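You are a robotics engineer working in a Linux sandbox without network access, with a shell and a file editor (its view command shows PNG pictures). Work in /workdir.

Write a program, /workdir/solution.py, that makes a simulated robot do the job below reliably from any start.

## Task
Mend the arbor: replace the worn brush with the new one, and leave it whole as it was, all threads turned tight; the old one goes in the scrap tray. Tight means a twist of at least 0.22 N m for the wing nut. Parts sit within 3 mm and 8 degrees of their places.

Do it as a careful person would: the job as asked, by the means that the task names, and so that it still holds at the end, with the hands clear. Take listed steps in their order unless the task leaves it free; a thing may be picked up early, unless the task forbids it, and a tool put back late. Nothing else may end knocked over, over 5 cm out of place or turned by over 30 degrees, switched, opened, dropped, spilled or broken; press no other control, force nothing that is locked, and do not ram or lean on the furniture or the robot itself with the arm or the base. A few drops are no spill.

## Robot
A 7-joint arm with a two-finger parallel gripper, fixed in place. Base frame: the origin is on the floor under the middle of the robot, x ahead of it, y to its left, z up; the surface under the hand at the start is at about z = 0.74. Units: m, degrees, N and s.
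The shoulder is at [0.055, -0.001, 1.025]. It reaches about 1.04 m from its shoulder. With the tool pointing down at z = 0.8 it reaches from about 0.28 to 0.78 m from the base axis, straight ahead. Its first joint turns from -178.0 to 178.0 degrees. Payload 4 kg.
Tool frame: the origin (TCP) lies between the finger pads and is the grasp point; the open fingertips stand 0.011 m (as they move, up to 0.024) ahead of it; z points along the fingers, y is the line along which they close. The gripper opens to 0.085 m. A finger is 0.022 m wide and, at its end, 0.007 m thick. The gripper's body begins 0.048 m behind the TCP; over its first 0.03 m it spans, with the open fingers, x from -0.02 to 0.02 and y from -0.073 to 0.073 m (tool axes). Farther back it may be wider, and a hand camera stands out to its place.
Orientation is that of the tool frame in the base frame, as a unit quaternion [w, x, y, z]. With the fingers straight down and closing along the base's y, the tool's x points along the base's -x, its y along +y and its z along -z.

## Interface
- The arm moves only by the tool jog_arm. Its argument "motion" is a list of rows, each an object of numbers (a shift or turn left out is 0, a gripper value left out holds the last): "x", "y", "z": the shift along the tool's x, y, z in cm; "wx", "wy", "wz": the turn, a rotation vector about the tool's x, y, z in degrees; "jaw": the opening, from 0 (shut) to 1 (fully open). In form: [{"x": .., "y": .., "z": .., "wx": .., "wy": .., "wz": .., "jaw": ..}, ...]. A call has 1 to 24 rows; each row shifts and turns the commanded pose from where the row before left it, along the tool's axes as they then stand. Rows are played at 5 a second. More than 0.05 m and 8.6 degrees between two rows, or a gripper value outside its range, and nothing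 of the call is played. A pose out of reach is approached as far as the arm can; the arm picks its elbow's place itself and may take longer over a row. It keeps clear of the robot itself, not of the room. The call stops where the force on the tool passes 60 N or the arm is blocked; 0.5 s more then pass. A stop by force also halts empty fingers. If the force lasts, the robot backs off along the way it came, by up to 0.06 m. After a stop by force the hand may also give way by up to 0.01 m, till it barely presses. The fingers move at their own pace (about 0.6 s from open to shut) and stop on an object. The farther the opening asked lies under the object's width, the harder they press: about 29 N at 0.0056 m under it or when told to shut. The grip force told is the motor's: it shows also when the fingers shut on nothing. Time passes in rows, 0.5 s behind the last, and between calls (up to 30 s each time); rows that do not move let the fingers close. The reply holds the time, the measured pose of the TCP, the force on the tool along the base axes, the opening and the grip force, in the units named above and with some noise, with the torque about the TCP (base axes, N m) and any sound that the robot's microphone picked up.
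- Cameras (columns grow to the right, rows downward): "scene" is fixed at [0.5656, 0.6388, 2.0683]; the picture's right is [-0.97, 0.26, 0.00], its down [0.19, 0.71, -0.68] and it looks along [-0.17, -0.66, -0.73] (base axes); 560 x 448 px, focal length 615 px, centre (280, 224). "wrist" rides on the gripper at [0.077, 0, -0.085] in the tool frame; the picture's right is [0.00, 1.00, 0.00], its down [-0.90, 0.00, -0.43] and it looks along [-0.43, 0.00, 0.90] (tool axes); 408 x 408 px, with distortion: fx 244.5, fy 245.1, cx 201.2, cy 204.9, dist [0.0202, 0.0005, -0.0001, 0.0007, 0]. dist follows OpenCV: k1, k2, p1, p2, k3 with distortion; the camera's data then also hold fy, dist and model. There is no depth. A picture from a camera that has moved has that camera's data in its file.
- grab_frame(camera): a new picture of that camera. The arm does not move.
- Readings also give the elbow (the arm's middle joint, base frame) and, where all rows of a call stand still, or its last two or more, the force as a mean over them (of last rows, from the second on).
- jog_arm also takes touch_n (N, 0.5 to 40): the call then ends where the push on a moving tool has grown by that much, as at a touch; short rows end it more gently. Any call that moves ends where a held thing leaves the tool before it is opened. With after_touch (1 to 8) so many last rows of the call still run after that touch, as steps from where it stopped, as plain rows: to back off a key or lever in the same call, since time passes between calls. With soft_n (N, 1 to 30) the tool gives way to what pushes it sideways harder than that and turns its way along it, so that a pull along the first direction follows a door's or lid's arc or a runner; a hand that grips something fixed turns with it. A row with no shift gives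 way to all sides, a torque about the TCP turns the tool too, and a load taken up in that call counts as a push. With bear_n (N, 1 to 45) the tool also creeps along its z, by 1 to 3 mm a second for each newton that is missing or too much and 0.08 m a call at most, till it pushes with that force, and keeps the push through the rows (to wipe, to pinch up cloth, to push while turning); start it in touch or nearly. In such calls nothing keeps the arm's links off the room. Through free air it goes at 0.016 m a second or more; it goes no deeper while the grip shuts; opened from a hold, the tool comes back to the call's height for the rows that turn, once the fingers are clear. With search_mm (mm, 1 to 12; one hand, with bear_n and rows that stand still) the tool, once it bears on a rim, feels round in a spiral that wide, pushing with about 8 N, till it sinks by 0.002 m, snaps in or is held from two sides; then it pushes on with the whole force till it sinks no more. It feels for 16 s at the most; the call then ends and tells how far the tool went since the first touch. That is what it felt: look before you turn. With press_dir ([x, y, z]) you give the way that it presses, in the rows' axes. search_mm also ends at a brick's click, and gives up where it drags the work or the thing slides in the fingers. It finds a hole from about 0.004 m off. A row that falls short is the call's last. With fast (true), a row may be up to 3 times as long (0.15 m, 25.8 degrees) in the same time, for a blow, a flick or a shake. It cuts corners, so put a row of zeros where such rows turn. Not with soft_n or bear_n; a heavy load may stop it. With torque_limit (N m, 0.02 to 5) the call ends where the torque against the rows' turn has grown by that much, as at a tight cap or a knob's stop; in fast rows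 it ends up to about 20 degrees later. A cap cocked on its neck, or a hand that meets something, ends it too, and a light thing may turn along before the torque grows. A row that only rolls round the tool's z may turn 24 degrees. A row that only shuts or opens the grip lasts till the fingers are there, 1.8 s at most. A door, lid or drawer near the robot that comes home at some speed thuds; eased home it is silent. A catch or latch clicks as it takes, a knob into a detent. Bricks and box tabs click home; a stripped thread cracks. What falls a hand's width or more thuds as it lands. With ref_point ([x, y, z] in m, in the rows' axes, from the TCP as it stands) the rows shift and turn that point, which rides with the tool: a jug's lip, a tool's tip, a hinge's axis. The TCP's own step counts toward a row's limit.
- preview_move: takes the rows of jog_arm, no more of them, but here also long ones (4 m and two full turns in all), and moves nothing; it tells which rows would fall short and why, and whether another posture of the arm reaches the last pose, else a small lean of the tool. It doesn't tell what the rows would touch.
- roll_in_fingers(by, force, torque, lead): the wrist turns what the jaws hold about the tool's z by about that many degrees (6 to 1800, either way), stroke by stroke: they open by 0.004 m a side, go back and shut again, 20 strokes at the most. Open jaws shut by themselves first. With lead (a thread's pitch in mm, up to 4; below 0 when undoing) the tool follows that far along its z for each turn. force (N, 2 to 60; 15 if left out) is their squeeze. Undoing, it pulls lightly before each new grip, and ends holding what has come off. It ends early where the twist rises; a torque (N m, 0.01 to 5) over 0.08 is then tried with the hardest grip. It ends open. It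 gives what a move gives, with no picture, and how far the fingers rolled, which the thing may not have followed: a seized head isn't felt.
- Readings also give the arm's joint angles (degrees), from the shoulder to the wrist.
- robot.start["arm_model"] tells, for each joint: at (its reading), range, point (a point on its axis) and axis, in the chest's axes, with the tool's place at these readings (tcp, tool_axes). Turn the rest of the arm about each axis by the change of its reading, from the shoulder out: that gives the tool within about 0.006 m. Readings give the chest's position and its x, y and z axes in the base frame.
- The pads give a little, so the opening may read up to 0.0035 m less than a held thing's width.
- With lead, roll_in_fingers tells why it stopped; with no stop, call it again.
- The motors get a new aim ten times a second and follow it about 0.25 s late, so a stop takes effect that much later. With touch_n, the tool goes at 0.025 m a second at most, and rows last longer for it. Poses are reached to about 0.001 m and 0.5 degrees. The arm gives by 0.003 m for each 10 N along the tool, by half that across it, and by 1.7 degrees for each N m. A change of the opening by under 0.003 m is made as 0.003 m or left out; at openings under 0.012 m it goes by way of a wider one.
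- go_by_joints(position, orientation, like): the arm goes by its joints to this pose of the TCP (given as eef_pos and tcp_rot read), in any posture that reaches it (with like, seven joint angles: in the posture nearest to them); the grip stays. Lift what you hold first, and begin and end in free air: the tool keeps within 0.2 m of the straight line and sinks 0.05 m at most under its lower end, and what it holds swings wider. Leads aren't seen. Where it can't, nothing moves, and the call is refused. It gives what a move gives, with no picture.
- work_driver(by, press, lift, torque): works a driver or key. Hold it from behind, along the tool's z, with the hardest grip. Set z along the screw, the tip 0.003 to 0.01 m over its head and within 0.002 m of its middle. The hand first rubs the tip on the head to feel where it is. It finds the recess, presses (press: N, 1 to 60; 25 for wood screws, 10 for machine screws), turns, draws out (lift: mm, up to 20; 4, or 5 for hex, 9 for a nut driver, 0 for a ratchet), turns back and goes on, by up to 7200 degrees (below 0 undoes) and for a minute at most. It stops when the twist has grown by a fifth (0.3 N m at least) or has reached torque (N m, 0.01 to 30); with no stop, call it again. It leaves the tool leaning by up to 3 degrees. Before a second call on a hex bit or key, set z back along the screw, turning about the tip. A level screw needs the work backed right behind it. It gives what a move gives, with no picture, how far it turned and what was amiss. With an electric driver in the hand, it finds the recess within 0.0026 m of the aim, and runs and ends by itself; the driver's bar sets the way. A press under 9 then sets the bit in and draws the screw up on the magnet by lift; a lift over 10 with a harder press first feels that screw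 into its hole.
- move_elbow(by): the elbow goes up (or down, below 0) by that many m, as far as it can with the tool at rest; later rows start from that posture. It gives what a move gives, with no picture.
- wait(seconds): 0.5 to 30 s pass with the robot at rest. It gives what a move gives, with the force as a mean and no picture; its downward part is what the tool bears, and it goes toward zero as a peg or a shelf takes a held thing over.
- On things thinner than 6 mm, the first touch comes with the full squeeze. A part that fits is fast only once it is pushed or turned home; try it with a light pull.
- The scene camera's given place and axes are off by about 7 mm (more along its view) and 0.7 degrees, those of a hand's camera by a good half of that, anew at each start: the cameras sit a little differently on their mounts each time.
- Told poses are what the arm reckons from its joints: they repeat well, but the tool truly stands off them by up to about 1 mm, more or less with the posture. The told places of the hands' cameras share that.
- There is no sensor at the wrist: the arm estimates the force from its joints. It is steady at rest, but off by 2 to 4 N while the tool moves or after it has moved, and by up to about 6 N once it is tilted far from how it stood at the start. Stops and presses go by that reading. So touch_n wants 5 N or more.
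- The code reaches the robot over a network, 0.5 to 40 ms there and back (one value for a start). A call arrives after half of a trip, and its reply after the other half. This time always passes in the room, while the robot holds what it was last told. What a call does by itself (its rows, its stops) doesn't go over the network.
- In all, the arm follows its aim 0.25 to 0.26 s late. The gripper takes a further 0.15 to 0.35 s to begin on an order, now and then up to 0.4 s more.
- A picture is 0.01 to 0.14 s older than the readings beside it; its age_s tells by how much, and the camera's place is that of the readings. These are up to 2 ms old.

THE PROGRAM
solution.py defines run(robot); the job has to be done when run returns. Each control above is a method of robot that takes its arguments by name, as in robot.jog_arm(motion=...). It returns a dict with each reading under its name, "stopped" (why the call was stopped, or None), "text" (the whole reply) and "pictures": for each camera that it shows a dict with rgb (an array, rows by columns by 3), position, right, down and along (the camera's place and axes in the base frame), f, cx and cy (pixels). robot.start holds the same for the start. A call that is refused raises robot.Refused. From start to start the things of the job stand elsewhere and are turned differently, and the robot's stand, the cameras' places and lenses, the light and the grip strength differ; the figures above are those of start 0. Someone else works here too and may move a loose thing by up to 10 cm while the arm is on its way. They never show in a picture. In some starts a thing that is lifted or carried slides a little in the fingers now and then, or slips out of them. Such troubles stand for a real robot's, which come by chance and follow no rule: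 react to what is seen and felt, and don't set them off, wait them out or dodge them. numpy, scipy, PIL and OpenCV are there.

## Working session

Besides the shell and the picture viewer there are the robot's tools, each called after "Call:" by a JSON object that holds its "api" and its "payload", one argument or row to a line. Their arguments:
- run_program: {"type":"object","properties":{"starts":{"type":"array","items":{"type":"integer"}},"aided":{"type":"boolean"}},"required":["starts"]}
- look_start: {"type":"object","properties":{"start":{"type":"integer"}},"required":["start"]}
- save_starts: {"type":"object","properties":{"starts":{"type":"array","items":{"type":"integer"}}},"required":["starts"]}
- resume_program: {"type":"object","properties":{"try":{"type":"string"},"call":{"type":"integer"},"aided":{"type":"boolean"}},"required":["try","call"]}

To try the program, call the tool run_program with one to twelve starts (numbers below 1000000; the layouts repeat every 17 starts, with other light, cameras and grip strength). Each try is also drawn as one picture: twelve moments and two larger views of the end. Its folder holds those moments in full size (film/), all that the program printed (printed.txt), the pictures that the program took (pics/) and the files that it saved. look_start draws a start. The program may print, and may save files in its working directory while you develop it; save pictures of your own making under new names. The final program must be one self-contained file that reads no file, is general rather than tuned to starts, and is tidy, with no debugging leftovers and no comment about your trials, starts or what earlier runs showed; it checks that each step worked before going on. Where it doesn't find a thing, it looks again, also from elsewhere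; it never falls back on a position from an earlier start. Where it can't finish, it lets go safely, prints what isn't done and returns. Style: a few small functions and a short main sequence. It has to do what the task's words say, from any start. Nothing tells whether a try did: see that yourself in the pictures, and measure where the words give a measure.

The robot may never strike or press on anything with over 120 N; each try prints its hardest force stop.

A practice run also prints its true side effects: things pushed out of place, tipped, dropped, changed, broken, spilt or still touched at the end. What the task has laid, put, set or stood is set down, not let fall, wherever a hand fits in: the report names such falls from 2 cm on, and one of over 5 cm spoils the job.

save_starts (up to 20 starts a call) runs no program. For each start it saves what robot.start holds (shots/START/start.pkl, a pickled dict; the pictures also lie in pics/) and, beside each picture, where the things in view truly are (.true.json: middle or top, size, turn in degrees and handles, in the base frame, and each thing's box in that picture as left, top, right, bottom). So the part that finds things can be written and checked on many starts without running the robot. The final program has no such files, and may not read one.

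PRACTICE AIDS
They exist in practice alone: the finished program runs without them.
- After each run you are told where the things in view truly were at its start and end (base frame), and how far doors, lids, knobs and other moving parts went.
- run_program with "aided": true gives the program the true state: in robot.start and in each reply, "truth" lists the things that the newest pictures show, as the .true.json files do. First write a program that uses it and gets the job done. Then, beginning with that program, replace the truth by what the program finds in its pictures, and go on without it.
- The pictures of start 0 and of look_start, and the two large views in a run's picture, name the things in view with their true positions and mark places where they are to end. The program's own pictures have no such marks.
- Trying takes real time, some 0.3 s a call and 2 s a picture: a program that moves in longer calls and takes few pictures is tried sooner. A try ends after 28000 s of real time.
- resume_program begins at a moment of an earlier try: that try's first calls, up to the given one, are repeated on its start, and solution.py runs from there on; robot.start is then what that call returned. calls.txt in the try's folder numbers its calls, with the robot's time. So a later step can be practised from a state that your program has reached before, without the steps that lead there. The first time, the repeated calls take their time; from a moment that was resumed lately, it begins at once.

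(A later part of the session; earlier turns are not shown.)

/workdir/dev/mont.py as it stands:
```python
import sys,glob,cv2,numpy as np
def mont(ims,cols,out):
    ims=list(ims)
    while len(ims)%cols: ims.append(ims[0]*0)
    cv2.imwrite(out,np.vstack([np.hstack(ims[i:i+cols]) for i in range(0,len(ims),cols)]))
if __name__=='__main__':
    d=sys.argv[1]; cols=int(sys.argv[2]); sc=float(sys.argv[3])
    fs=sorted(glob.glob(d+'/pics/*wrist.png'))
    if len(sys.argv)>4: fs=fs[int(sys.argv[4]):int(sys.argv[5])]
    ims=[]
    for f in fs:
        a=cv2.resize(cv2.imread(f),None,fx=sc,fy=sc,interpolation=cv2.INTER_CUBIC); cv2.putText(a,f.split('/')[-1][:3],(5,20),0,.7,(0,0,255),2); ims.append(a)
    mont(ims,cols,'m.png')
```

Call:
{"api": "run_program", "payload": {
  "starts": [2],
  "aided": true
}}

```text
start 2: the program ran to its end; ended at 286 s after 83 calls; force stops 0; side effects: none; picture: runs/007_start2/film.png
truly, at the start (base frame, m): arbor vise middle [0.198, -0.373, 0.804], turned -106.0 degrees; new brush middle [0.505, -0.269, 0.755], turned 93.0 degrees; brass brush middle [0.2, -0.365, 0.846], turned -106.0 degrees; clamp washer middle [0.2, -0.365, 0.855], turned -106.0 degrees; wing nut middle [0.2, -0.365, 0.868], turned -106.0 degrees; worn brush middle [0.2, -0.365, 0.834], turned -106.0 degrees; scrap tray top [0.26, -0.555, 0.744], turned -118.0 degrees; scrap tray middle [0.26, -0.555, 0.757], turned -118.0 degrees
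truly, at the end (base frame, m): arbor vise middle [0.198, -0.373, 0.804], turned -106.0 degrees; clamp washer middle [0.2, -0.365, 0.825], turned -106.0 degrees; new brush middle [0.505, -0.269, 0.755], turned 93.0 degrees; brass brush middle [0.33, -0.38, 0.746], turned -106.0 degrees; clamp washer middle [0.252, -0.221, 0.743], turned -106.0 degrees; wing nut middle [0.331, -0.25, 0.75], turned 73.0 degrees; worn brush middle [0.239, -0.485, 0.781], turned -109.0 degrees; scrap tray top [0.26, -0.555, 0.744], turned -118.0 degrees; scrap tray middle [0.26, -0.555, 0.757], turned -118.0 degrees; peg board middle [0.552, -0.288, 0.752], turned -145.0 degrees
1, -88.3, 111.6, 67.0, 79.6, 169.6] None
261.1 [0.1999, -0.3652, 0.8473] [0.0, 0.138, 0.99, 0.001] F [-0.4, -2.1, 2.2] T [0.38, -0.06, 0.06] w 0.0739 0.0 [-114.8, 65.1, -88.3, 111.8, 67.0, 79.5, 169.6] None
262.7 [0.2, -0.3652, 0.8475] [0.0, 0.141, 0.99, -0.003] F [-2.3, -0.3, 0.6] T [0.14, -0.36, 0.07] w 0.058 34.2 [-114.7, 64.8, -88.2, 112.1, 67.3, 79.3, 168.9] None
   TRUE worn brush ([0.2, -0.365, 0.834], -106.0, 0, [0.828, 0.84])
265.1 [0.1992, -0.3648, 0.9307] [0.001, 0.141, 0.99, 0.002] F [-1.9, -1.4, -0.7] T [0.2, -0.12, -0.17] w 0.058 34.2 [-116.8, 58.4, -96.1, 105.3, 57.8, 87.0, 174.4] None
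   TRUE worn brush ([0.2, -0.365, 0.917], -106.0, 0, [0.911, 0.923])
266.5 [0.2304, -0.4584, 0.9293] [-0.001, 0.14, 0.99, -0.002] F [-1.4, 1.7, -0.1] T [-0.08, -0.17, -0.02] w 0.058 33.5 [-101.8, 82.1, -117.3, 86.8, 83.0, 117.6, 175.3] None
267.2 [0.2317, -0.4634, 0.9199] [-0.001, 0.145, 0.989, -0.002] F [-1.3, -0.2, -0.3] T [0.12, -0.12, 0.17] w 0.058 33.7 [-101.5, 83.3, -117.2, 86.5, 84.5, 117.5, 175.4] None
278.3 [0.2383, -0.4848, 0.8616] [0.0, 0.17, 0.985, -0.003] F [-1.8, 0.4, 0.5] T [0.1, -0.11, -0.03] w 0.058 34.0 [-100.1, 91.2, -117.4, 86.1, 93.6, 117.3, 175.6] stopped in row 9: the force on the tool changed by as much as was asked; the commanded pose now lies on the row's line, as far along as the tool got
   TRUE worn brush ([0.239, -0.485, 0.848], -109.0, 0, [0.842, 0.854])
279.4 [0.2383, -0.4848, 0.8616] [0.0, 0.17, 0.985, -0.003] F [-1.8, 0.4, 1.0] T [0.09, -0.12, -0.04] w 0.0699 0.1 [-100.1, 91.2, -117.4, 86.1, 93.6, 117.3, 175.6] None
280.1 [0.2385, -0.4859, 0.8608] [-0.001, 0.174, 0.985, -0.002] F [-2.1, -0.4, -0.2] T [0.18, -0.15, -0.05] w 0.0699 0.1 [-100.9, 89.5, -114.5, 85.9, 91.6, 114.6, 175.3] None
   TRUE worn brush ([0.239, -0.485, 0.781], -109.0, 1, [0.774, 0.788])
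280.9 [0.2386, -0.4859, 0.8609] [-0.001, 0.174, 0.985, -0.002] F [-2.7, 0.6, 0.7] T [0.04, -0.25, -0.03] w 0.0699 0.1 [-100.0, 91.2, -117.2, 85.9, 93.7, 117.1, 175.3] None
282.2 [0.1994, -0.3652, 0.9311] [-0.002, 0.139, 0.99, -0.004] F [-1.9, 0.6, 1.0] T [0.1, -0.24, -0.07] w 0.0847 0.0 [-111.8, 72.8, -111.3, 105.7, 67.4, 105.0, 164.0] None
283.2 [0.2012, -0.3646, 0.8894] [0.002, 0.14, 0.99, 0.002] F [-2.9, -1.1, 1.7] T [0.17, -0.45, -0.13] w 0.0847 0.0 [-112.1, 76.7, -107.9, 108.9, 71.0, 101.8, 163.0] None
285.7 [0.1815, -0.3582, 0.8845] [0.41, 0.127, 0.901, -0.056] F [0.3, -0.2, 0.3] T [0.1, 0.16, -0.17] w 0.0847 0.1 [-117.4, 125.6, -163.3, 130.8, 86.4, 117.4, 175.5] None
```

```bash
cd /workdir; d=$(ls -d runs/* | tail -1); cat $d/printed.txt | sed 's/\] \[-\?[0-9.]*, [-0-9., ]*\] F/] F/; s/\[[-0-9., ]*\] \(None\|stop\)/\1/' | cut -c1-200; python3 dev/mont.py $d 6 .75 1 99
```

```text
1.3 [0.2, -0.3645, 0.9482] F [-2.5, 0.6, 0.8] T [-0.11, -0.31, -0.07] w 0.0511 0.1 None
2.3 [0.2004, -0.3656, 0.8862] F [-2.6, 0.9, 0.4] T [-0.06, -0.41, 0.23] w 0.0511 0.0 None
3.0 [0.1999, -0.3653, 0.8865] F [-3.4, -2.4, 0.6] T [0.38, -0.49, 0.16] w 0.0511 0.0 None
3.7 [0.1999, -0.3652, 0.8866] F [-1.8, 0.6, 2.2] T [-0.07, -0.29, 0.07] w 0.0511 0.1 None
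4.4 [0.2004, -0.3642, 0.8862] F [-3.1, 0.3, 1.5] T [-0.01, -0.47, -0.01] w 0.0511 0.1 None
5.2 [0.1987, -0.3651, 0.8864] F [-3.7, 1.3, 0.1] T [-0.16, -0.56, -0.02] w 0.0511 0.0 None
70.3 [0.2, -0.365, 0.8907] F [-2.7, 0.1, 0.7] T [-0.05, -0.25, -0.06] w 0.0572 0.1 None
['chest position: [0.0, -0.0, 1.0248]', 'chest axes: [[1.0, 0.0, 0.0], [0.0, 1.0, 0.0], [0.0, 0.0, 1.0]]', 'fingers rolled: -850.0', 'strokes: 5']
   TRUE wing nut ([0.2, -0.365, 0.871], 24.0, 0, [0.861, 0.881])
145.1 [0.2002, -0.365, 0.8942] F [-2.7, 1.2, 0.6] T [-0.1, -0.45, -0.06] w 0.0576 0.0 None
['chest position: [0.0, -0.0, 1.0248]', 'chest axes: [[1.0, 0.0, 0.0], [0.0, 1.0, 0.0], [0.0, 0.0, 1.0]]', 'fingers rolled: -760.0', 'strokes: 5']
   TRUE wing nut ([0.2, -0.365, 0.874], 63.0, 0, [0.863, 0.884])
215.7 [0.1993, -0.3648, 0.9016] F [-3.4, 1.1, 1.9] T [-0.2, -0.49, 0.06] w 0.0388 33.6 [-116.1, 48.5, -80.1, 107.7, 50.8, 71.0, 172.2] it has come off its thread and is still held
['chest axes: [[1.0, 0.0, 0.0], [0.0, 1.0, 0.0], [0.0, 0.0, 1.0]]', 'fingers rolled: -720.0', 'strokes: 5', 'stopped: it has come off its thread and is still held']
   TRUE wing nut ([0.2, -0.365, 0.881], 63.0, 1, [0.87, 0.891])
216.5 [0.1992, -0.3657, 0.9321] F [-1.3, -0.8, 0.8] T [0.15, -0.15, -0.09] w 0.0388 33.6 None
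   TRUE wing nut ([0.2, -0.366, 0.911], 63.0, 1, [0.901, 0.922])
218.0 [0.3297, -0.2486, 0.9298] F [-2.0, -0.4, 1.7] T [0.09, -0.14, 0.07] w 0.0388 33.7 None
   TRUE wing nut ([0.33, -0.249, 0.909], 74.0, 1, [0.898, 0.919])
219.5 [0.331, -0.2501, 0.7797] F [-2.9, 0.1, 2.3] T [0.1, -0.36, -0.02] w 0.0388 34.0 None
221.5 [0.3306, -0.2498, 0.7713] F [-2.7, 1.4, 1.3] T [-0.05, -0.37, 0.06] w 0.0388 33.8 stopped in row 7: the force on the tool changed by as much as was asked; the commanded pose now lies on the row'
   TRUE wing nut ([0.331, -0.25, 0.75], 73.0, 0, [0.74, 0.761])
222.6 [0.3306, -0.2496, 0.7713] F [-2.2, -0.2, 1.2] T [0.1, -0.31, 0.1] w 0.0517 0.2 None
   TRUE wing nut ([0.331, -0.25, 0.75], 73.0, 0, [0.74, 0.761])
224.0 [0.3301, -0.2503, 0.9299] F [-2.8, -0.6, 1.5] T [0.14, -0.47, 0.04] w 0.0517 0.1 None
   TRUE wing nut ([0.331, -0.25, 0.75], 73.0, 0, [0.74, 0.761])
225.7 [0.2003, -0.3653, 0.9304] F [-1.3, 0.4, 1.2] T [0.04, 0.04, 0.02] w 0.0485 0.0 None
226.6 [0.2007, -0.3648, 0.8754] F [-2.3, 1.5, 1.5] T [-0.13, -0.21, -0.06] w 0.0485 0.1 None
227.3 [0.199, -0.3645, 0.8766] F [-2.3, -2.4, 0.8] T [0.44, -0.24, -0.16] w 0.0485 0.1 None
228.5 [0.199, -0.3644, 0.8766] F [-2.2, -2.3, 0.9] T [0.43, -0.24, -0.14] w 0.0319 33.3 None
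   TRUE clamp washer ([0.2, -0.364, 0.855], -106.0, 0, [0.852, 0.858])
230.2 [0.2002, -0.3653, 0.9304] F [-0.8, 0.5, 0.6] T [0.0, -0.1, -0.14] w 0.0319 33.8 None
   TRUE clamp washer ([0.202, -0.366, 0.909], -106.0, 1, [0.905, 0.912])
231.6 [0.2504, -0.2196, 0.9283] F [-2.9, -0.8, 3.6] T [0.16, -0.5, 0.04] w 0.0319 33.7 None
233.7 [0.25, -0.2212, 0.7805] F [0.5, -0.1, 0.0] T [0.21, 0.12, -0.14] w 0.0319 33.5 None
236.2 [0.2497, -0.2203, 0.7647] F [-3.3, 0.3, 1.9] T [0.04, -0.37, 0.03] w 0.0319 33.9 stopped in row 10: the force on the tool changed by as much as was asked; the commanded pose now lies on the row'
   TRUE clamp washer ([0.251, -0.22, 0.743], -106.0, 0, [0.74, 0.746])
237.3 [0.2503, -0.2205, 0.7646] F [-3.3, -0.2, 1.0] T [0.09, -0.46, 0.02] w 0.0435 0.1 None
238.4 [0.2495, -0.2202, 0.8299] F [-1.7, 0.4, 0.8] T [0.01, -0.2, 0.08] w 0.0435 0.0 None
   TRUE clamp washer ([0.252, -0.221, 0.743], -106.0, 0, [0.74, 0.746])
239.7 [0.2498, -0.2191, 0.9303] F [-2.2, 0.7, 3.0] T [-0.1, -0.38, 0.01] w 0.0435 0.1 None
241.8 [0.2007, -0.3642, 0.9305] F [-1.9, 1.4, 1.3] T [-0.01, -0.27, -0.05] w 0.0749 0.1 None
243.5 [0.1986, -0.3659, 0.8614] F [-2.0, -0.1, 1.7] T [0.25, -0.19, -0.09] w 0.0749 0.0 None
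244.2 [0.2002, -0.3654, 0.8614] F [-1.6, 1.2, 2.1] T [-0.03, -0.14, -0.16] w 0.0749 0.1 None
245.9 [0.2003, -0.3651, 0.861] F [-3.2, 1.4, 0.1] T [-0.21, -0.44, -0.05] w 0.058 33.7 None
   TRUE brass brush ([0.2, -0.365, 0.846], -106.0, 1, [0.84, 0.853])
247.8 [0.2001, -0.3642, 0.93] F [-1.3, 0.3, 0.0] T [0.18, -0.15, -0.1] w 0.058 33.5 None
   TRUE brass brush ([0.2, -0.364, 0.915], -106.0, 0, [0.909, 0.921])
249.2 [0.3301, -0.3806, 0.9298] F [-1.9, -0.1, 0.7] T [0.2, -0.21, -0.12] w 0.058 33.5 None
250.5 [0.3304, -0.3796, 0.7799] F [-1.4, -0.9, 3.6] T [0.3, -0.25, 0.01] w 0.058 33.6 None
253.8 [0.3301, -0.38, 0.7611] F [-2.8, -0.5, 3.5] T [0.1, -0.37, 0.19] w 0.058 33.5 stopped in row 13: the force on the tool changed by as much as was asked; the commanded pose now lies on the row's l
   TRUE brass brush ([0.33, -0.38, 0.746], -106.0, 0, [0.74, 0.752])
254.7 [0.3301, -0.38, 0.7611] F [-2.6, -0.8, 3.1] T [0.1, -0.38, 0.18] w 0.0699 0.0 None
256.4 [0.33, -0.3801, 0.829] F [0.3, 1.1, 0.8] T [-0.05, 0.02, 0.01] w 0.0699 0.0 None
   TRUE brass brush ([0.33, -0.38, 0.746], -106.0, 0, [0.74, 0.752])
257.6 [0.3297, -0.38, 0.9305] F [-0.8, -0.3, 0.3] T [0.14, -0.12, 0.05] w 0.0699 0.1 None
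259.0 [0.1997, -0.3647, 0.9292] F [-0.9, -0.9, 0.2] T [0.34, 0.05, 0.03] w 0.0739 0.1 None
260.3 [0.2009, -0.3655, 0.8473] F [-1.4, -1.6, 2.5] T [0.39, -0.17, 0.01] w 0.0739 0.0 None
261.1 [0.1999, -0.3652, 0.8473] F [-0.4, -2.1, 2.2] T [0.38, -0.06, 0.06] w 0.0739 0.0 None
262.7 [0.2, -0.3652, 0.8475] F [-2.3, -0.3, 0.6] T [0.14, -0.36, 0.07] w 0.058 34.2 None
   TRUE worn brush ([0.2, -0.365, 0.834], -106.0, 0, [0.828, 0.84])
265.1 [0.1992, -0.3648, 0.9307] F [-1.9, -1.4, -0.7] T [0.2, -0.12, -0.17] w 0.058 34.2 None
   TRUE worn brush ([0.2, -0.365, 0.917], -106.0, 0, [0.911, 0.923])
266.5 [0.2304, -0.4584, 0.9293] F [-1.4, 1.7, -0.1] T [-0.08, -0.17, -0.02] w 0.058 33.5 None
267.2 [0.2317, -0.4634, 0.9199] F [-1.3, -0.2, -0.3] T [0.12, -0.12, 0.17] w 0.058 33.7 None
278.3 [0.2383, -0.4848, 0.8616] F [-1.8, 0.4, 0.5] T [0.1, -0.11, -0.03] w 0.058 34.0 stopped in row 9: the force on the tool changed by as much as was asked; the commanded pose now lies on the row's 
   TRUE worn brush ([0.239, -0.485, 0.848], -109.0, 0, [0.842, 0.854])
279.4 [0.2383, -0.4848, 0.8616] F [-1.8, 0.4, 1.0] T [0.09, -0.12, -0.04] w 0.0699 0.1 None
280.1 [0.2385, -0.4859, 0.8608] F [-2.1, -0.4, -0.2] T [0.18, -0.15, -0.05] w 0.0699 0.1 None
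   TRUE worn brush ([0.239, -0.485, 0.781], -109.0, 1, [0.774, 0.788])
280.9 [0.2386, -0.4859, 0.8609] F [-2.7, 0.6, 0.7] T [0.04, -0.25, -0.03] w 0.0699 0.1 None
282.2 [0.1994, -0.3652, 0.9311] F [-1.9, 0.6, 1.0] T [0.1, -0.24, -0.07] w 0.0847 0.0 None
283.2 [0.2012, -0.3646, 0.8894] F [-2.9, -1.1, 1.7] T [0.17, -0.45, -0.13] w 0.0847 0.0 None
285.7 [0.1815, -0.3582, 0.8845] F [0.3, -0.2, 0.3] T [0.1, 0.16, -0.17] w 0.0847 0.1 None
```

View /workdir/m.png

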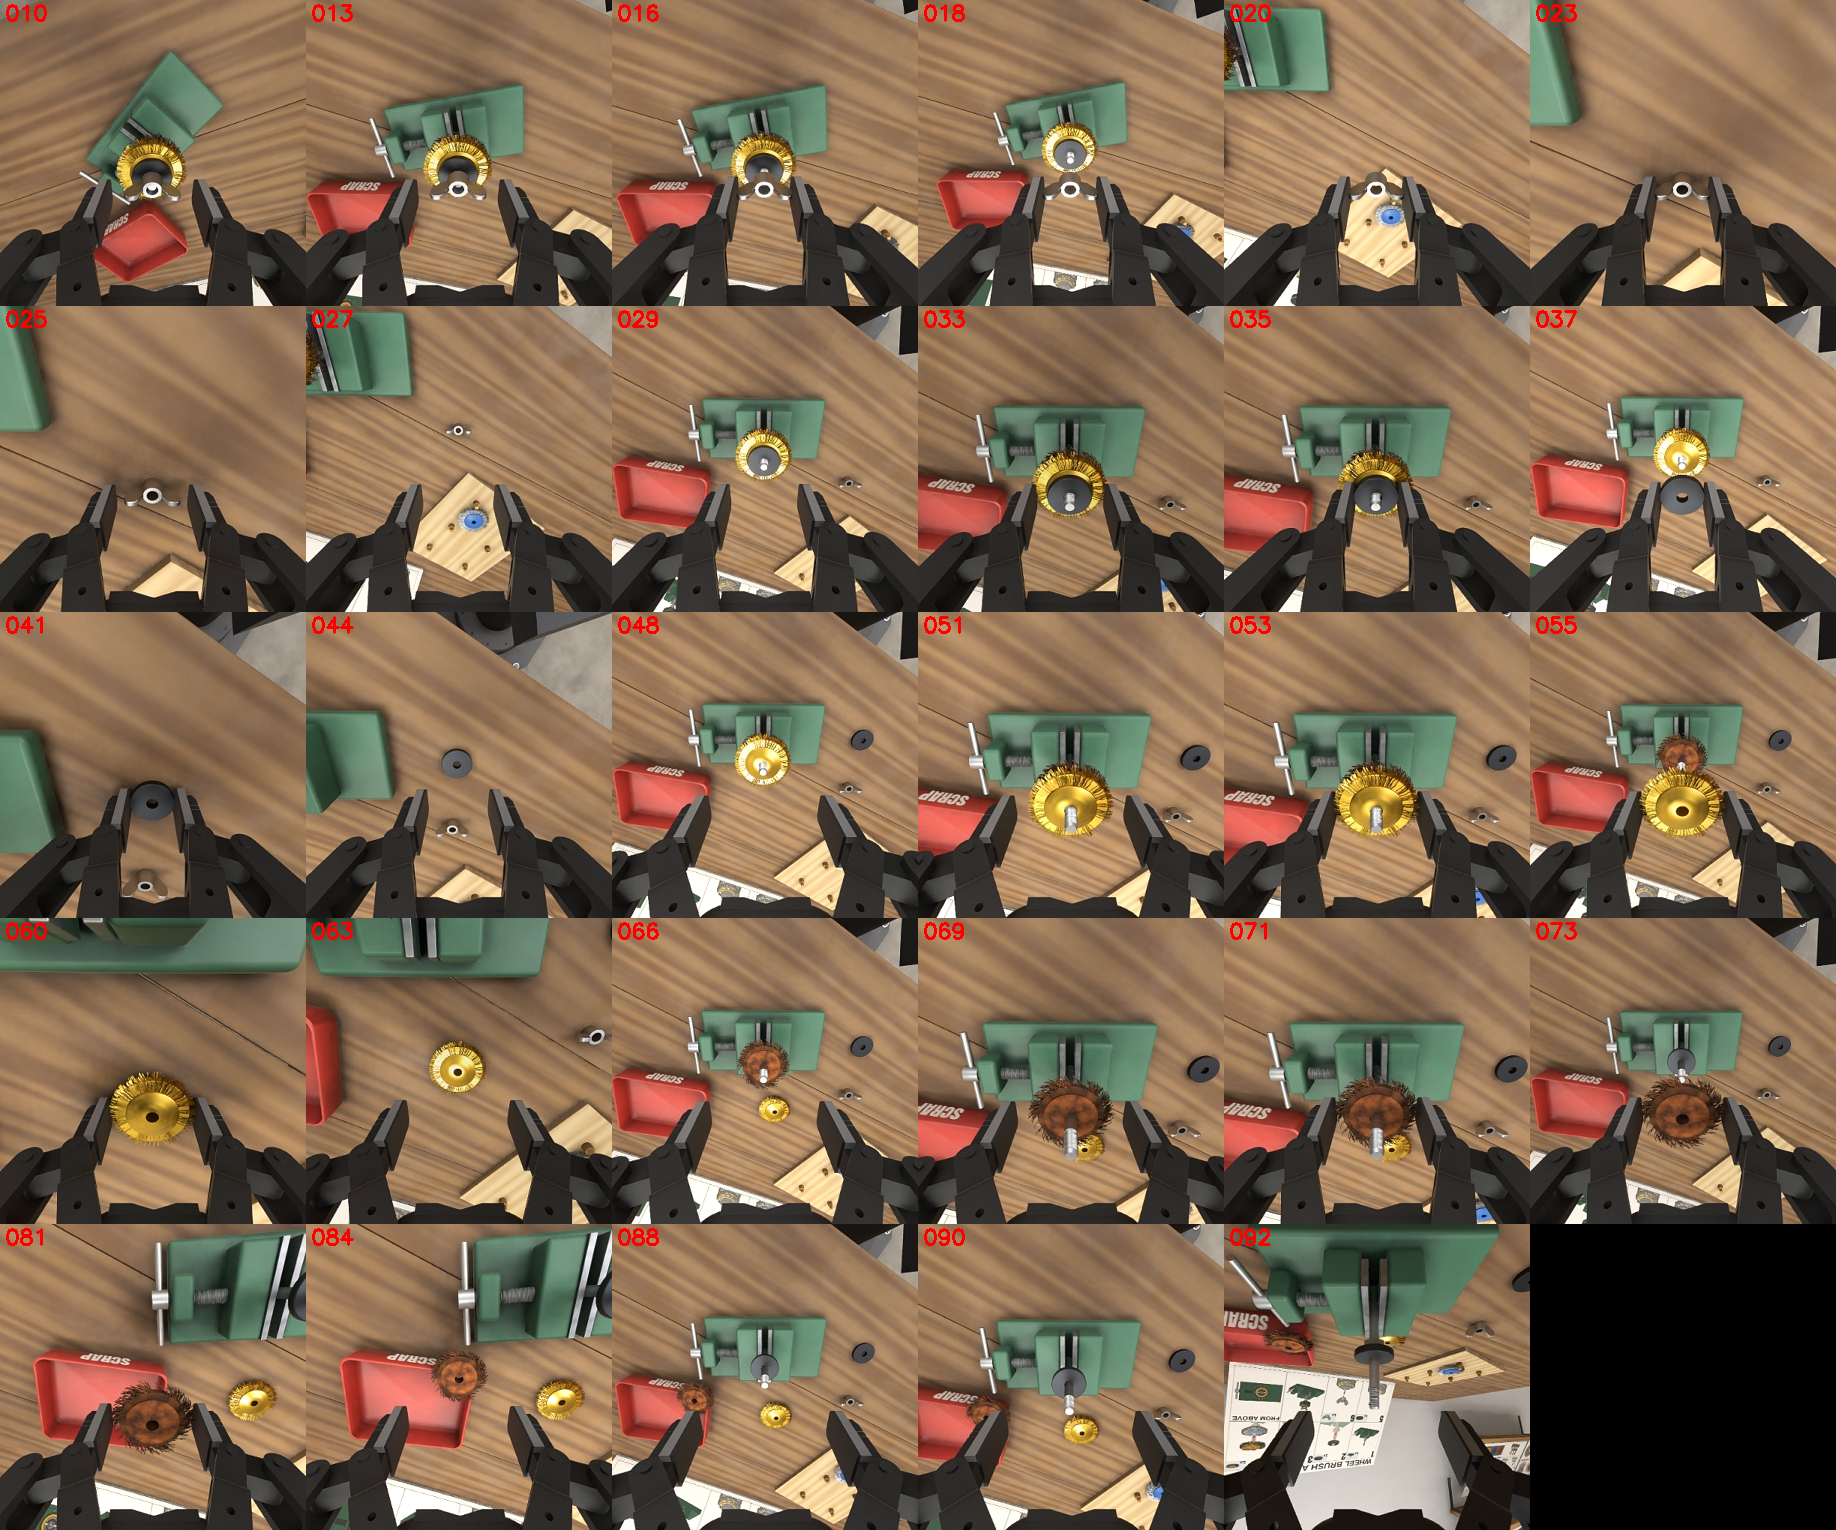

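Call:
{"api": "save_starts", "payload": {
  "starts": [17,18,19,20,21,22,23,24,25,26,27,28,29,30,31,32,33,39,56,73]
}}

```text
shots/17: start.pkl, pics/000_scene.true.json, pics/000_wrist.true.json
shots/18: start.pkl, pics/000_scene.true.json, pics/000_wrist.true.json
shots/19: start.pkl, pics/000_scene.true.json, pics/000_wrist.true.json
shots/20: start.pkl, pics/000_scene.true.json, pics/000_wrist.true.json
shots/21: start.pkl, pics/000_scene.true.json, pics/000_wrist.true.json
shots/22: start.pkl, pics/000_scene.true.json, pics/000_wrist.true.json
shots/23: start.pkl, pics/000_scene.true.json, pics/000_wrist.true.json
shots/24: start.pkl, pics/000_scene.true.json, pics/000_wrist.true.json
shots/25: start.pkl, pics/000_scene.true.json, pics/000_wrist.true.json
shots/26: start.pkl, pics/000_scene.true.json, pics/000_wrist.true.json
shots/27: start.pkl, pics/000_scene.true.json, pics/000_wrist.true.json
shots/28: start.pkl, pics/000_scene.true.json, pics/000_wrist.true.json
shots/29: start.pkl, pics/000_scene.true.json, pics/000_wrist.true.json
shots/30: start.pkl, pics/000_scene.true.json, pics/000_wrist.true.json
shots/31: start.pkl, pics/000_scene.true.json, pics/000_wrist.true.json
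shots/32: start.pkl, pics/000_scene.true.json, pics/000_wrist.true.json
shots/33: start.pkl, pics/000_scene.true.json, pics/000_wrist.true.json
shots/39: start.pkl, pics/000_scene.true.json, pics/000_wrist.true.json
shots/56: start.pkl, pics/000_scene.true.json, pics/000_wrist.true.json
shots/73: start.pkl, pics/000_scene.true.json, pics/000_wrist.true.json
```

```bash
cd /workdir; python3 - <<'E'
import json,pickle,glob,numpy as np
for s in sorted([int(x.split('/')[1]) for x in glob.glob('shots/*')],key=lambda s:(s%17,s)):
    d=pickle.load(open(f'shots/{s}/start.pkl','rb'))
    t={x['name']:x for f in ('wrist','scene') for x in json.load(open(f'shots/{s}/pics/000_{f}.true.json'))['things'] if 'centre' in x}
    w=d['pictures']['wrist']
    print(s,d['eef_pos'],t['wing nut']['centre'],t['wing nut']['yaw'],t['new brush']['centre'],t['new brush']['tilt'],t.get('scrap tray',{}).get('centre'),d['pictures']['scene']['position'].round(2),w['f'],(w['position']-d['eef_pos']).round(3),w['along'].round(2),w['rgb'].shape[:2],d['pictures']['scene']['rgb'].shape[:2])
E
```

```text
0 [0.1567, -0.406, 1.0673] [0.4, -0.509, 0.868] -98.0 [0.515, -0.287, 0.755] 0 [0.144, -0.613, 0.757] [0.57 0.64 2.07] 244.5 [-0.076 -0.     0.085] [ 0.43  0.   -0.9 ] (408, 408) (448, 560)
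17 [0.3858, -0.2502, 1.1541] [0.4, -0.509, 0.868] -98.0 [0.515, -0.287, 0.755] 0 None [-0.32 -0.52  1.5 ] 244.5 [-0.076  0.001  0.085] [ 0.43 -0.   -0.9 ] (408, 408) (448, 560)
1 [0.1812, -0.4228, 1.0814] [0.4, -0.53, 0.868] -160.0 [0.387, -0.31, 0.755] 0 [0.156, -0.645, 0.757] [0.5  0.31 1.88] 244.5 [-0.077 -0.001  0.084] [ 0.43 -0.   -0.9 ] (408, 408) (448, 560)
18 [0.4469, -0.3087, 1.0741] [0.4, -0.53, 0.868] -160.0 [0.387, -0.31, 0.755] 0 None [-0.34 -0.47  1.59] 244.5 [-0.077  0.001  0.085] [ 0.43 -0.   -0.9 ] (408, 408) (448, 560)
2 [0.2188, -0.4043, 1.0901] [0.2, -0.365, 0.868] -106.0 [0.505, -0.269, 0.755] 0 [0.26, -0.555, 0.757] [0.63 0.41 1.8 ] 244.5 [-0.077  0.001  0.085] [ 0.43 -0.   -0.9 ] (408, 408) (448, 560)
19 [0.2442, -0.3407, 1.1478] [0.2, -0.365, 0.868] -106.0 [0.505, -0.269, 0.755] 0 None [0.79 0.56 1.52] 244.5 [-0.076 -0.001  0.084] [ 0.43  0.   -0.9 ] (408, 408) (448, 560)
3 [0.3831, -0.254, 1.0929] [0.26, -0.445, 0.868] -127.0 [0.46, -0.326, 0.755] 0 None [0.55 0.18 1.36] 244.5 [-0.076 -0.001  0.084] [ 0.43 -0.   -0.9 ] (408, 408) (448, 560)
20 [0.1, -0.3628, 1.1429] [0.26, -0.445, 0.868] -127.0 [0.46, -0.326, 0.755] 0 None [0.35 0.1  1.54] 244.5 [-0.077 -0.     0.085] [ 0.43 -0.   -0.9 ] (408, 408) (448, 560)
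4 [0.1127, -0.3593, 1.123] [0.279, -0.401, 0.868] -145.0 [0.559, -0.298, 0.755] 0 None [-0.18 -0.65  1.6 ] 244.5 [-0.077  0.001  0.085] [ 0.43 -0.   -0.9 ] (408, 408) (448, 560)
21 [0.1163, -0.3575, 1.1277] [0.279, -0.401, 0.868] -145.0 [0.559, -0.298, 0.755] 0 None [0.62 0.44 1.71] 244.5 [-0.077 -0.001  0.085] [ 0.43  0.   -0.9 ] (408, 408) (448, 560)
5 [0.3767, -0.0076, 1.1569] [0.725, -0.043, 0.868] -103.0 [0.762, 0.202, 0.755] 0 None [0.19 0.52 1.36] 244.5 [-0.076  0.001  0.084] [ 0.43 -0.   -0.9 ] (408, 408) (448, 560)
22 [0.3463, -0.3229, 1.0984] [0.725, -0.042, 0.868] -103.0 [0.762, 0.202, 0.755] 0 None [0.39 0.64 1.37] 244.5 [-0.076 -0.001  0.085] [ 0.43  0.   -0.9 ] (408, 408) (448, 560)
39 [0.458, -0.0375, 1.1272] [0.725, -0.042, 0.868] -103.0 [0.762, 0.202, 0.755] 0 None [0.15 0.4  1.44] 244.5 [-0.078 -0.001  0.085] [ 0.43 -0.   -0.9 ] (408, 408) (448, 560)
56 [0.2881, 0.2416, 1.1214] [0.725, -0.042, 0.868] -103.0 [0.762, 0.202, 0.755] 0 None [0.29 0.86 1.74] 244.5 [-0.078 -0.     0.085] [ 0.43  0.   -0.9 ] (408, 408) (448, 560)
73 [0.281, -0.25, 1.1606] [0.725, -0.043, 0.868] -103.0 [0.762, 0.202, 0.755] 0 None [0.12 0.51 1.91] 244.5 [-0.076  0.001  0.084] [ 0.43 -0.   -0.9 ] (408, 408) (448, 560)
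6 [0.3397, 0.3088, 1.0626] [0.572, -0.03, 0.868] -67.0 [0.508, 0.2, 0.755] 0 None [ 0.14 -0.49  1.58] 244.5 [-0.077 -0.001  0.085] [ 0.43  0.   -0.9 ] (408, 408) (448, 560)
23 [0.4614, -0.2874, 1.0779] [0.572, -0.03, 0.868] -67.0 [0.508, 0.2, 0.755] 0 [0.479, -0.257, 0.757] [0.19 0.59 1.41] 244.5 [-0.078  0.     0.085] [ 0.43 -0.   -0.9 ] (408, 408) (448, 560)
7 [0.4052, -0.2171, 1.1574] [0.379, -0.499, 0.868] -175.0 [0.562, -0.319, 0.755] 0 None [0.52 0.17 1.47] 244.5 [-0.077 -0.     0.085] [ 0.43 -0.   -0.9 ] (408, 408) (448, 560)
24 [0.2762, -0.2554, 1.1134] [0.379, -0.499, 0.868] -175.0 [0.562, -0.319, 0.755] 0 None [-0.26 -0.5   1.51] 244.5 [-0.077 -0.     0.085] [ 0.43 -0.   -0.9 ] (408, 408) (448, 560)
8 [0.1597, -0.3407, 1.16] [0.435, -0.406, 0.868] -121.0 [0.625, -0.245, 0.755] 0 None [0.41 0.32 1.88] 244.5 [-0.076 -0.     0.085] [ 0.43  0.   -0.9 ] (408, 408) (448, 560)
25 [0.3237, -0.2799, 1.1182] [0.435, -0.406, 0.868] -121.0 [0.625, -0.245, 0.755] 0 None [0.57 0.22 1.47] 244.5 [-0.077 -0.001  0.085] [ 0.43 -0.   -0.9 ] (408, 408) (448, 560)
9 [0.3864, -0.249, 1.1603] [0.415, -0.534, 0.868] -146.0 [0.601, -0.397, 0.755] 0 None [-0.28 -0.58  1.46] 244.5 [-0.078  0.     0.085] [ 0.43  0.   -0.9 ] (408, 408) (448, 560)
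26 [0.4306, -0.1613, 1.0782] [0.415, -0.534, 0.868] -146.0 [0.601, -0.397, 0.755] 0 None [-0.14 -0.62  1.62] 244.5 [-0.077 -0.001  0.085] [ 0.43 -0.   -0.9 ] (408, 408) (448, 560)
10 [0.1026, -0.3617, 1.1074] [0.482, -0.398, 0.868] -91.0 [0.704, -0.272, 0.755] 0 None [0.36 0.17 1.59] 244.5 [-0.077 -0.001  0.085] [ 0.43 -0.   -0.9 ] (408, 408) (448, 560)
27 [0.373, -0.0492, 1.1623] [0.482, -0.398, 0.868] -91.0 [0.704, -0.272, 0.755] 0 None [0.61 0.65 1.57] 244.5 [-0.077 -0.001  0.084] [ 0.43  0.   -0.9 ] (408, 408) (448, 560)
11 [0.4598, -0.0055, 1.0679] [0.439, -0.425, 0.868] -110.0 [0.533, -0.248, 0.755] 0 None [-0.3  -0.33  1.41] 244.5 [-0.076 -0.001  0.085] [ 0.43 -0.   -0.9 ] (408, 408) (448, 560)
28 [0.0517, -0.3726, 1.1428] [0.439, -0.425, 0.868] -110.0 [0.533, -0.248, 0.755] 0 None [0.81 0.5  1.54] 244.5 [-0.077 -0.     0.085] [ 0.43  0.   -0.9 ] (408, 408) (448, 560)
12 [0.1403, -0.4378, 1.0564] [0.522, -0.422, 0.868] -98.0 [0.675, -0.204, 0.757] 8 [0.297, -0.49, 0.757] [0.45 0.35 1.39] 244.5 [-0.077  0.001  0.085] [ 0.43 -0.   -0.9 ] (408, 408) (448, 560)
29 [0.2418, -0.3909, 1.0807] [0.522, -0.422, 0.868] -98.0 [0.675, -0.204, 0.757] 8 [0.297, -0.49, 0.757] [0.82 0.5  1.68] 244.5 [-0.077  0.001  0.085] [ 0.43  0.   -0.9 ] (408, 408) (448, 560)
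13 [0.3436, 0.3051, 1.0642] [0.543, 0.018, 0.868] -57.0 [0.616, 0.224, 0.757] 8 None [-0.01 -0.5   1.35] 244.5 [-0.076  0.001  0.085] [ 0.43  0.   -0.9 ] (408, 408) (448, 560)
30 [0.4906, -0.2322, 1.0539] [0.543, 0.018, 0.868] -57.0 [0.616, 0.224, 0.757] 8 [0.493, -0.195, 0.757] [0.09 0.4  1.53] 244.5 [-0.076  0.     0.085] [ 0.43 -0.   -0.9 ] (408, 408) (448, 560)
14 [0.2532, -0.2779, 1.1576] [0.525, -0.437, 0.868] -105.0 [0.599, -0.302, 0.757] 10 None [0.73 0.52 1.54] 244.5 [-0.077  0.001  0.084] [ 0.43  0.   -0.9 ] (408, 408) (448, 560)
31 [0.409, -0.21, 1.1536] [0.525, -0.437, 0.868] -105.0 [0.599, -0.302, 0.757] 10 None [0.59 0.23 1.37] 244.5 [-0.077 -0.001  0.085] [ 0.43  0.   -0.9 ] (408, 408) (448, 560)
15 [0.2223, -0.3035, 1.1211] [0.376, -0.162, 0.868] -25.0 [0.599, 0.006, 0.755] 0 [0.469, -0.36, 0.757] [0.07 0.33 1.51] 244.5 [-0.076 -0.001  0.085] [ 0.43 -0.   -0.9 ] (408, 408) (448, 560)
32 [0.1863, -0.4205, 1.0746] [0.376, -0.162, 0.868] -25.0 [0.599, 0.006, 0.755] 0 [0.469, -0.36, 0.757] [0.08 0.39 1.46] 244.5 [-0.076  0.001  0.085] [ 0.43  0.   -0.9 ] (408, 408) (448, 560)
16 [-0.0411, -0.3739, 1.1467] [0.402, -0.582, 0.868] -174.0 [0.56, -0.391, 0.755] 0 None [0.53 0.05 1.57] 244.5 [-0.076  0.001  0.084] [ 0.43 -0.   -0.9 ] (408, 408) (448, 560)
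33 [-0.0746, -0.3689, 1.0895] [0.402, -0.582, 0.868] -174.0 [0.56, -0.39, 0.755] 0 None [0.37 0.23 1.45] 244.5 [-0.075 -0.     0.082] [ 0.43 -0.   -0.9 ] (408, 408) (448, 560)
```

```bash
cd /workdir; cat > dev/base.py <<'E'
import pickle
import numpy as np, cv2
from scipy.spatial.transform import Rotation as Rot

def tip(w): return np.interp(w,[0,.016,.0325,.039,.0553,.0663,.085],[.0242,.0242,.0235,.023,.020,.0174,.011])
def pose(r):
    w,x,y,z=r['tcp_rot']
    return np.array(r['eef_pos'],float), Rot.from_quat([x,y,z,w]).as_matrix()
def down(yaw,tilt=0):
    R=Rot.from_euler('z',yaw,degrees=True).as_matrix()@np.diag([-1.,1,-1])
    return R@Rot.from_euler('y',tilt,degrees=True).as_matrix()
def yaw_of(R): return np.degrees(np.arctan2(-R[0,1],R[1,1]))
class A:
    def __init__(s,robot):
        s.robot=robot; s.r=robot.start; s.n=0; s.sync(); s.quiet=False
    def sync(s): s.p,s.R=pose(s.r)
    def rows(s,p,R,step=0.04,turn=8.0,jaw=None):
        p0,R0=s.p,s.R
        rv=Rot.from_matrix(R0.T@R).as_rotvec()
        n=int(max(1,np.ceil(np.linalg.norm(p-p0)/step),np.ceil(np.degrees(np.linalg.norm(rv))/turn)))
        out=[]
        for i in range(n):
            Ri=R0@Rot.from_rotvec(rv*i/n).as_matrix()
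            d=Ri.T@(p-p0)/n*100; w=np.degrees(rv)/n
            row=dict(x=d[0],y=d[1],z=d[2],wx=w[0],wy=w[1],wz=w[2])
            if jaw is not None: row['jaw']=jaw
            out.append({k:float(v) for k,v in row.items()})
        return out
    def jog(s,rows,**k):
        for i in range(0,len(rows),24):
            s.r=s.robot.jog_arm(motion=rows[i:i+24],**k)
            if s.r['stopped']: break
        p0=s.p.copy()
        for r in rows:
            s.p=s.p+s.R@np.array([r.get(a,0) for a in 'xyz'])/100
            s.R=s.R@Rot.from_rotvec([r.get(a,0) for a in ('wx','wy','wz')],degrees=True).as_matrix()
        if 'bear_n' in k or 'soft_n' in k: s.sync()
        elif s.r['stopped']:
            d=s.p-p0
            if 'row\'s line' in s.r['stopped'] and np.linalg.norm(d)>.003:
                d/=np.linalg.norm(d); s.p=p0+d*((pose(s.r)[0]-p0)@d)
            else: s.sync()
        s.show()
        return s.r
    def show(s):
        if s.quiet: return
        r=s.r; p,R=pose(r)
        print(r['time_s'],r['eef_pos'],'e',((p-s.p)*1000).round(1),np.degrees(Rot.from_matrix(R@s.R.T).as_rotvec()).round(1),'yaw %.1f'%yaw_of(R),'F',r['force'],'Tz',r['wrist_torque'][2],'w',r['gripper_width'],r['grasp_force'],'j3/7',r['joint angles'][2],r['joint angles'][6],(r['stopped'] or '')[:150],r.get('sound',''))
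    def go(s,p,R=None,step=0.04,turn=8.0,jaw=None,**k):
        return s.jog(s.rows(np.array(p,float),s.R if R is None else R,step,turn,jaw),**k)
    def joints(s,p,R,like):
        q=Rot.from_matrix(R).as_quat()
        s.r=s.robot.go_by_joints(position=[float(v) for v in p],orientation=[float(v) for v in (q[3],*q[:3])],like=[float(v) for v in like])
        s.p,s.R=np.array(p,float),R; s.show()
    def pic(s,cam='wrist',tag=''):
        g=s.robot.grab_frame(camera=cam); s.g=g
        pickle.dump({**s.r,**g},open(f'f{s.n:03d}_{tag}.pkl','wb')); s.n+=1
        return g['pictures'][cam]
def truth(r,name):
    c=[t for t in r['truth'] if t['name']==name and 'centre' in t]
    return max(c,key=lambda t:t['centre'][2]) if c else None
def T(a,*names):
    for n in names: 
        t=truth(a.g,n); print('   TRUE',n,t and (t['centre'],t['yaw'],t['tilt'],t['foot_top_z']))
E
cat > dev/ex5.py <<'E'
def run(robot):
    a=A(robot)
    t=truth(robot.start,'wing nut'); c=np.array(t['centre']); x,y=c[:2]
    az=np.degrees(np.arctan2(y,x-.055))
    yw=az+((t['yaw']+90-az-20)%180+20)
    print('az',az,'yaw',yw)
    a.joints(c+[0,0,.1],down(yw),[az,30,0,80,0,70,yw-az-180])
    for i in range(3):
        a.go([x,y,.8865],jaw=.65); a.go([x,y,.895])
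    z=.8865
    for k in range(14):
        a.go([x,y,z]); a.jog([{'jaw':0}])
        if k==0:
            for j in range(12): a.jog([{'wz':-3}])
            a.jog([{'wz':-18,'z':-.0625/8}]*8)
        else: a.jog([{'wz':-22.5,'z':-.0625/8}]*8)
        z+=.000625
        if k>=9:
            a.go([x,y,z+.002]); a.pic(); T(a,'wing nut'); a.go([x,y,z])
        if k==13: break
        a.jog([{'jaw':.65}]); a.pic(); T(a,'wing nut'); a.jog([{'wz':22.5}]*8)
    a.go([x,y,z+.02]); a.pic(); T(a,'wing nut')
E
cat dev/base.py dev/ex5.py > solution.py
```

```text
(no output)
```

Call:
{"api": "run_program", "payload": {
  "starts": [6],
  "aided": true
}}

```text
start 6: the program ran to its end; ended at 168 s after 117 calls; force stops 0; side effects: ar nut is still touched; picture: runs/009_start6/film.png
truly, at the start (base frame, m): arbor vise middle [0.575, -0.037, 0.804], turned -67.0 degrees; new brush middle [0.508, 0.2, 0.755], turned -42.0 degrees; brass brush middle [0.572, -0.03, 0.846], turned -67.0 degrees; clamp washer middle [0.572, -0.03, 0.855], turned -67.0 degrees; wing nut middle [0.572, -0.03, 0.868], turned -67.0 degrees; worn brush middle [0.572, -0.03, 0.834], turned -67.0 degrees; scrap tray top [0.479, -0.257, 0.744], turned -59.0 degrees; peg board middle [0.547, 0.2, 0.752], turned -94.0 degrees
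truly, at the end (base frame, m): arbor vise middle [0.575, -0.037, 0.804], turned -67.0 degrees; brass brush middle [0.572, -0.03, 0.846], turned -66.0 degrees; clamp washer middle [0.572, -0.03, 0.855], turned -66.0 degrees; wing nut middle [0.572, -0.031, 0.898], turned -57.0 degrees; worn brush middle [0.572, -0.03, 0.834], turned -66.0 degrees; scrap tray top [0.479, -0.257, 0.744], turned -59.0 degrees; leaflet middle [0.787, -0.144, 0.873], turned -89.0 degrees; peg board middle [0.547, 0.2, 0.752], turned -94.0 degrees; scrap tray middle [0.479, -0.257, 0.757], turned -59.0 degrees
 0.8985] e [ 0.1 -0.5  4.5] [0.1 0.  0.3] yaw -156.7 F [0.2, 3.6, 2.1] Tz -0.07 w 0.0387 26.6 j3/7 -73.6 -14.3  
147.6 [0.5724, -0.0301, 0.8957] e [ 0.4 -0.1  1.7] [ 0.1  0.  -0.2] yaw -157.2 F [0.8, 0.5, 0.3] Tz -0.17 w 0.0557 0.0 j3/7 -73.2 -14.9  
   TRUE wing nut ([0.572, -0.03, 0.876], -57.0, 0, [0.865, 0.886])
150.5 [0.5724, -0.0294, 0.8961] e [0.4 0.6 2.1] [ 0.1 -0.3 -0.2] yaw 22.8 F [0.1, 1.1, 1.0] Tz 0.0 w 0.0552 0.0 j3/7 62.3 -118.9  
151.2 [0.5724, -0.0299, 0.8962] e [0.4 0.1 2.2] [ 0.2 -0.2 -0. ] yaw 23.0 F [0.1, 1.1, 0.8] Tz 0.0 w 0.0552 0.1 j3/7 62.2 -118.8  
152.8 [0.5715, -0.028, 0.8967] e [-0.5  2.   2.7] [ 0.2 -0.2  0.2] yaw 23.2 F [-1.6, 3.8, 2.9] Tz -0.11 w 0.0387 26.4 j3/7 62.2 -118.8  
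155.5 [0.572, -0.0298, 0.8978] e [0.  0.2 3.2] [ 0.1 -0.1 -0. ] yaw -157.0 F [-3.2, 1.7, -0.6] Tz -0.1 w 0.0387 26.8 j3/7 -73.2 -14.6  
156.2 [0.5722, -0.0305, 0.899] e [ 0.2 -0.5  2.4] [ 0.  -0.2 -0.3] yaw -157.3 F [0.1, 0.6, -1.2] Tz 0.11 w 0.0387 26.7 j3/7 -73.1 -14.7  
   TRUE wing nut ([0.573, -0.031, 0.878], 123.0, 0, [0.868, 0.889])
156.9 [0.5721, -0.0298, 0.897] e [0.1 0.2 2.4] [ 0.  -0.1 -0.3] yaw -157.3 F [-0.5, 0.8, -0.5] Tz -0.05 w 0.0387 26.7 j3/7 -72.8 -14.9  
158.0 [0.5721, -0.0298, 0.897] e [0.1 0.2 2.4] [ 0.  -0.1  0.2] yaw -156.8 F [-0.6, 0.5, -0.4] Tz -0.09 w 0.0552 0.0 j3/7 -72.9 -14.4  
   TRUE wing nut ([0.572, -0.03, 0.876], 123.0, 0, [0.865, 0.886])
160.7 [0.5721, -0.0301, 0.8975] e [ 0.1 -0.1  2.9] [ 0.1 -0.3 -0.4] yaw 22.6 F [0.4, 1.5, 0.8] Tz -0.13 w 0.0552 0.0 j3/7 62.7 -119.1  
161.4 [0.5721, -0.0301, 0.8964] e [ 0.1 -0.1  1.8] [ 0.  -0.2 -0.2] yaw 22.8 F [0.2, 1.4, 0.9] Tz -0.09 w 0.0552 0.1 j3/7 62.4 -118.9  
163.1 [0.5716, -0.0281, 0.8969] e [-0.4  1.9  2.3] [0.2 0.4 0.1] yaw 23.1 F [0.1, 3.2, 0.2] Tz -0.09 w 0.0387 26.8 j3/7 62.3 -119.1  
165.8 [0.5734, -0.0309, 0.899] e [ 1.4 -0.9  3.7] [-0.  -0.4 -0. ] yaw -157.0 F [-0.1, 0.9, 0.5] Tz -0.07 w 0.0387 27.0 j3/7 -73.3 -14.7  
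166.4 [0.5717, -0.0299, 0.8997] e [-0.3  0.1  2.5] [-0.1 -0.1 -0.2] yaw -157.2 F [0.8, 0.2, -1.0] Tz -0.06 w 0.0387 26.5 j3/7 -73.2 -14.8  
   TRUE wing nut ([0.572, -0.03, 0.879], -57.0, 0, [0.869, 0.889])
167.2 [0.5714, -0.0299, 0.8976] e [-0.6  0.1  2.4] [-0.1 -0.1 -0.2] yaw -157.2 F [0.9, -0.2, -0.6] Tz -0.03 w 0.0387 27.3 j3/7 -73.0 -14.9  
167.9 [0.5717, -0.0303, 0.9184] e [-0.3 -0.3  3.2] [ 0.  -0.2 -0.2] yaw -157.2 F [-0.7, 0.4, -1.8] Tz 0.01 w 0.0387 27.0 j3/7 -73.7 -13.6  
   TRUE wing nut ([0.572, -0.031, 0.898], -57.0, 0, [0.887, 0.908])
```

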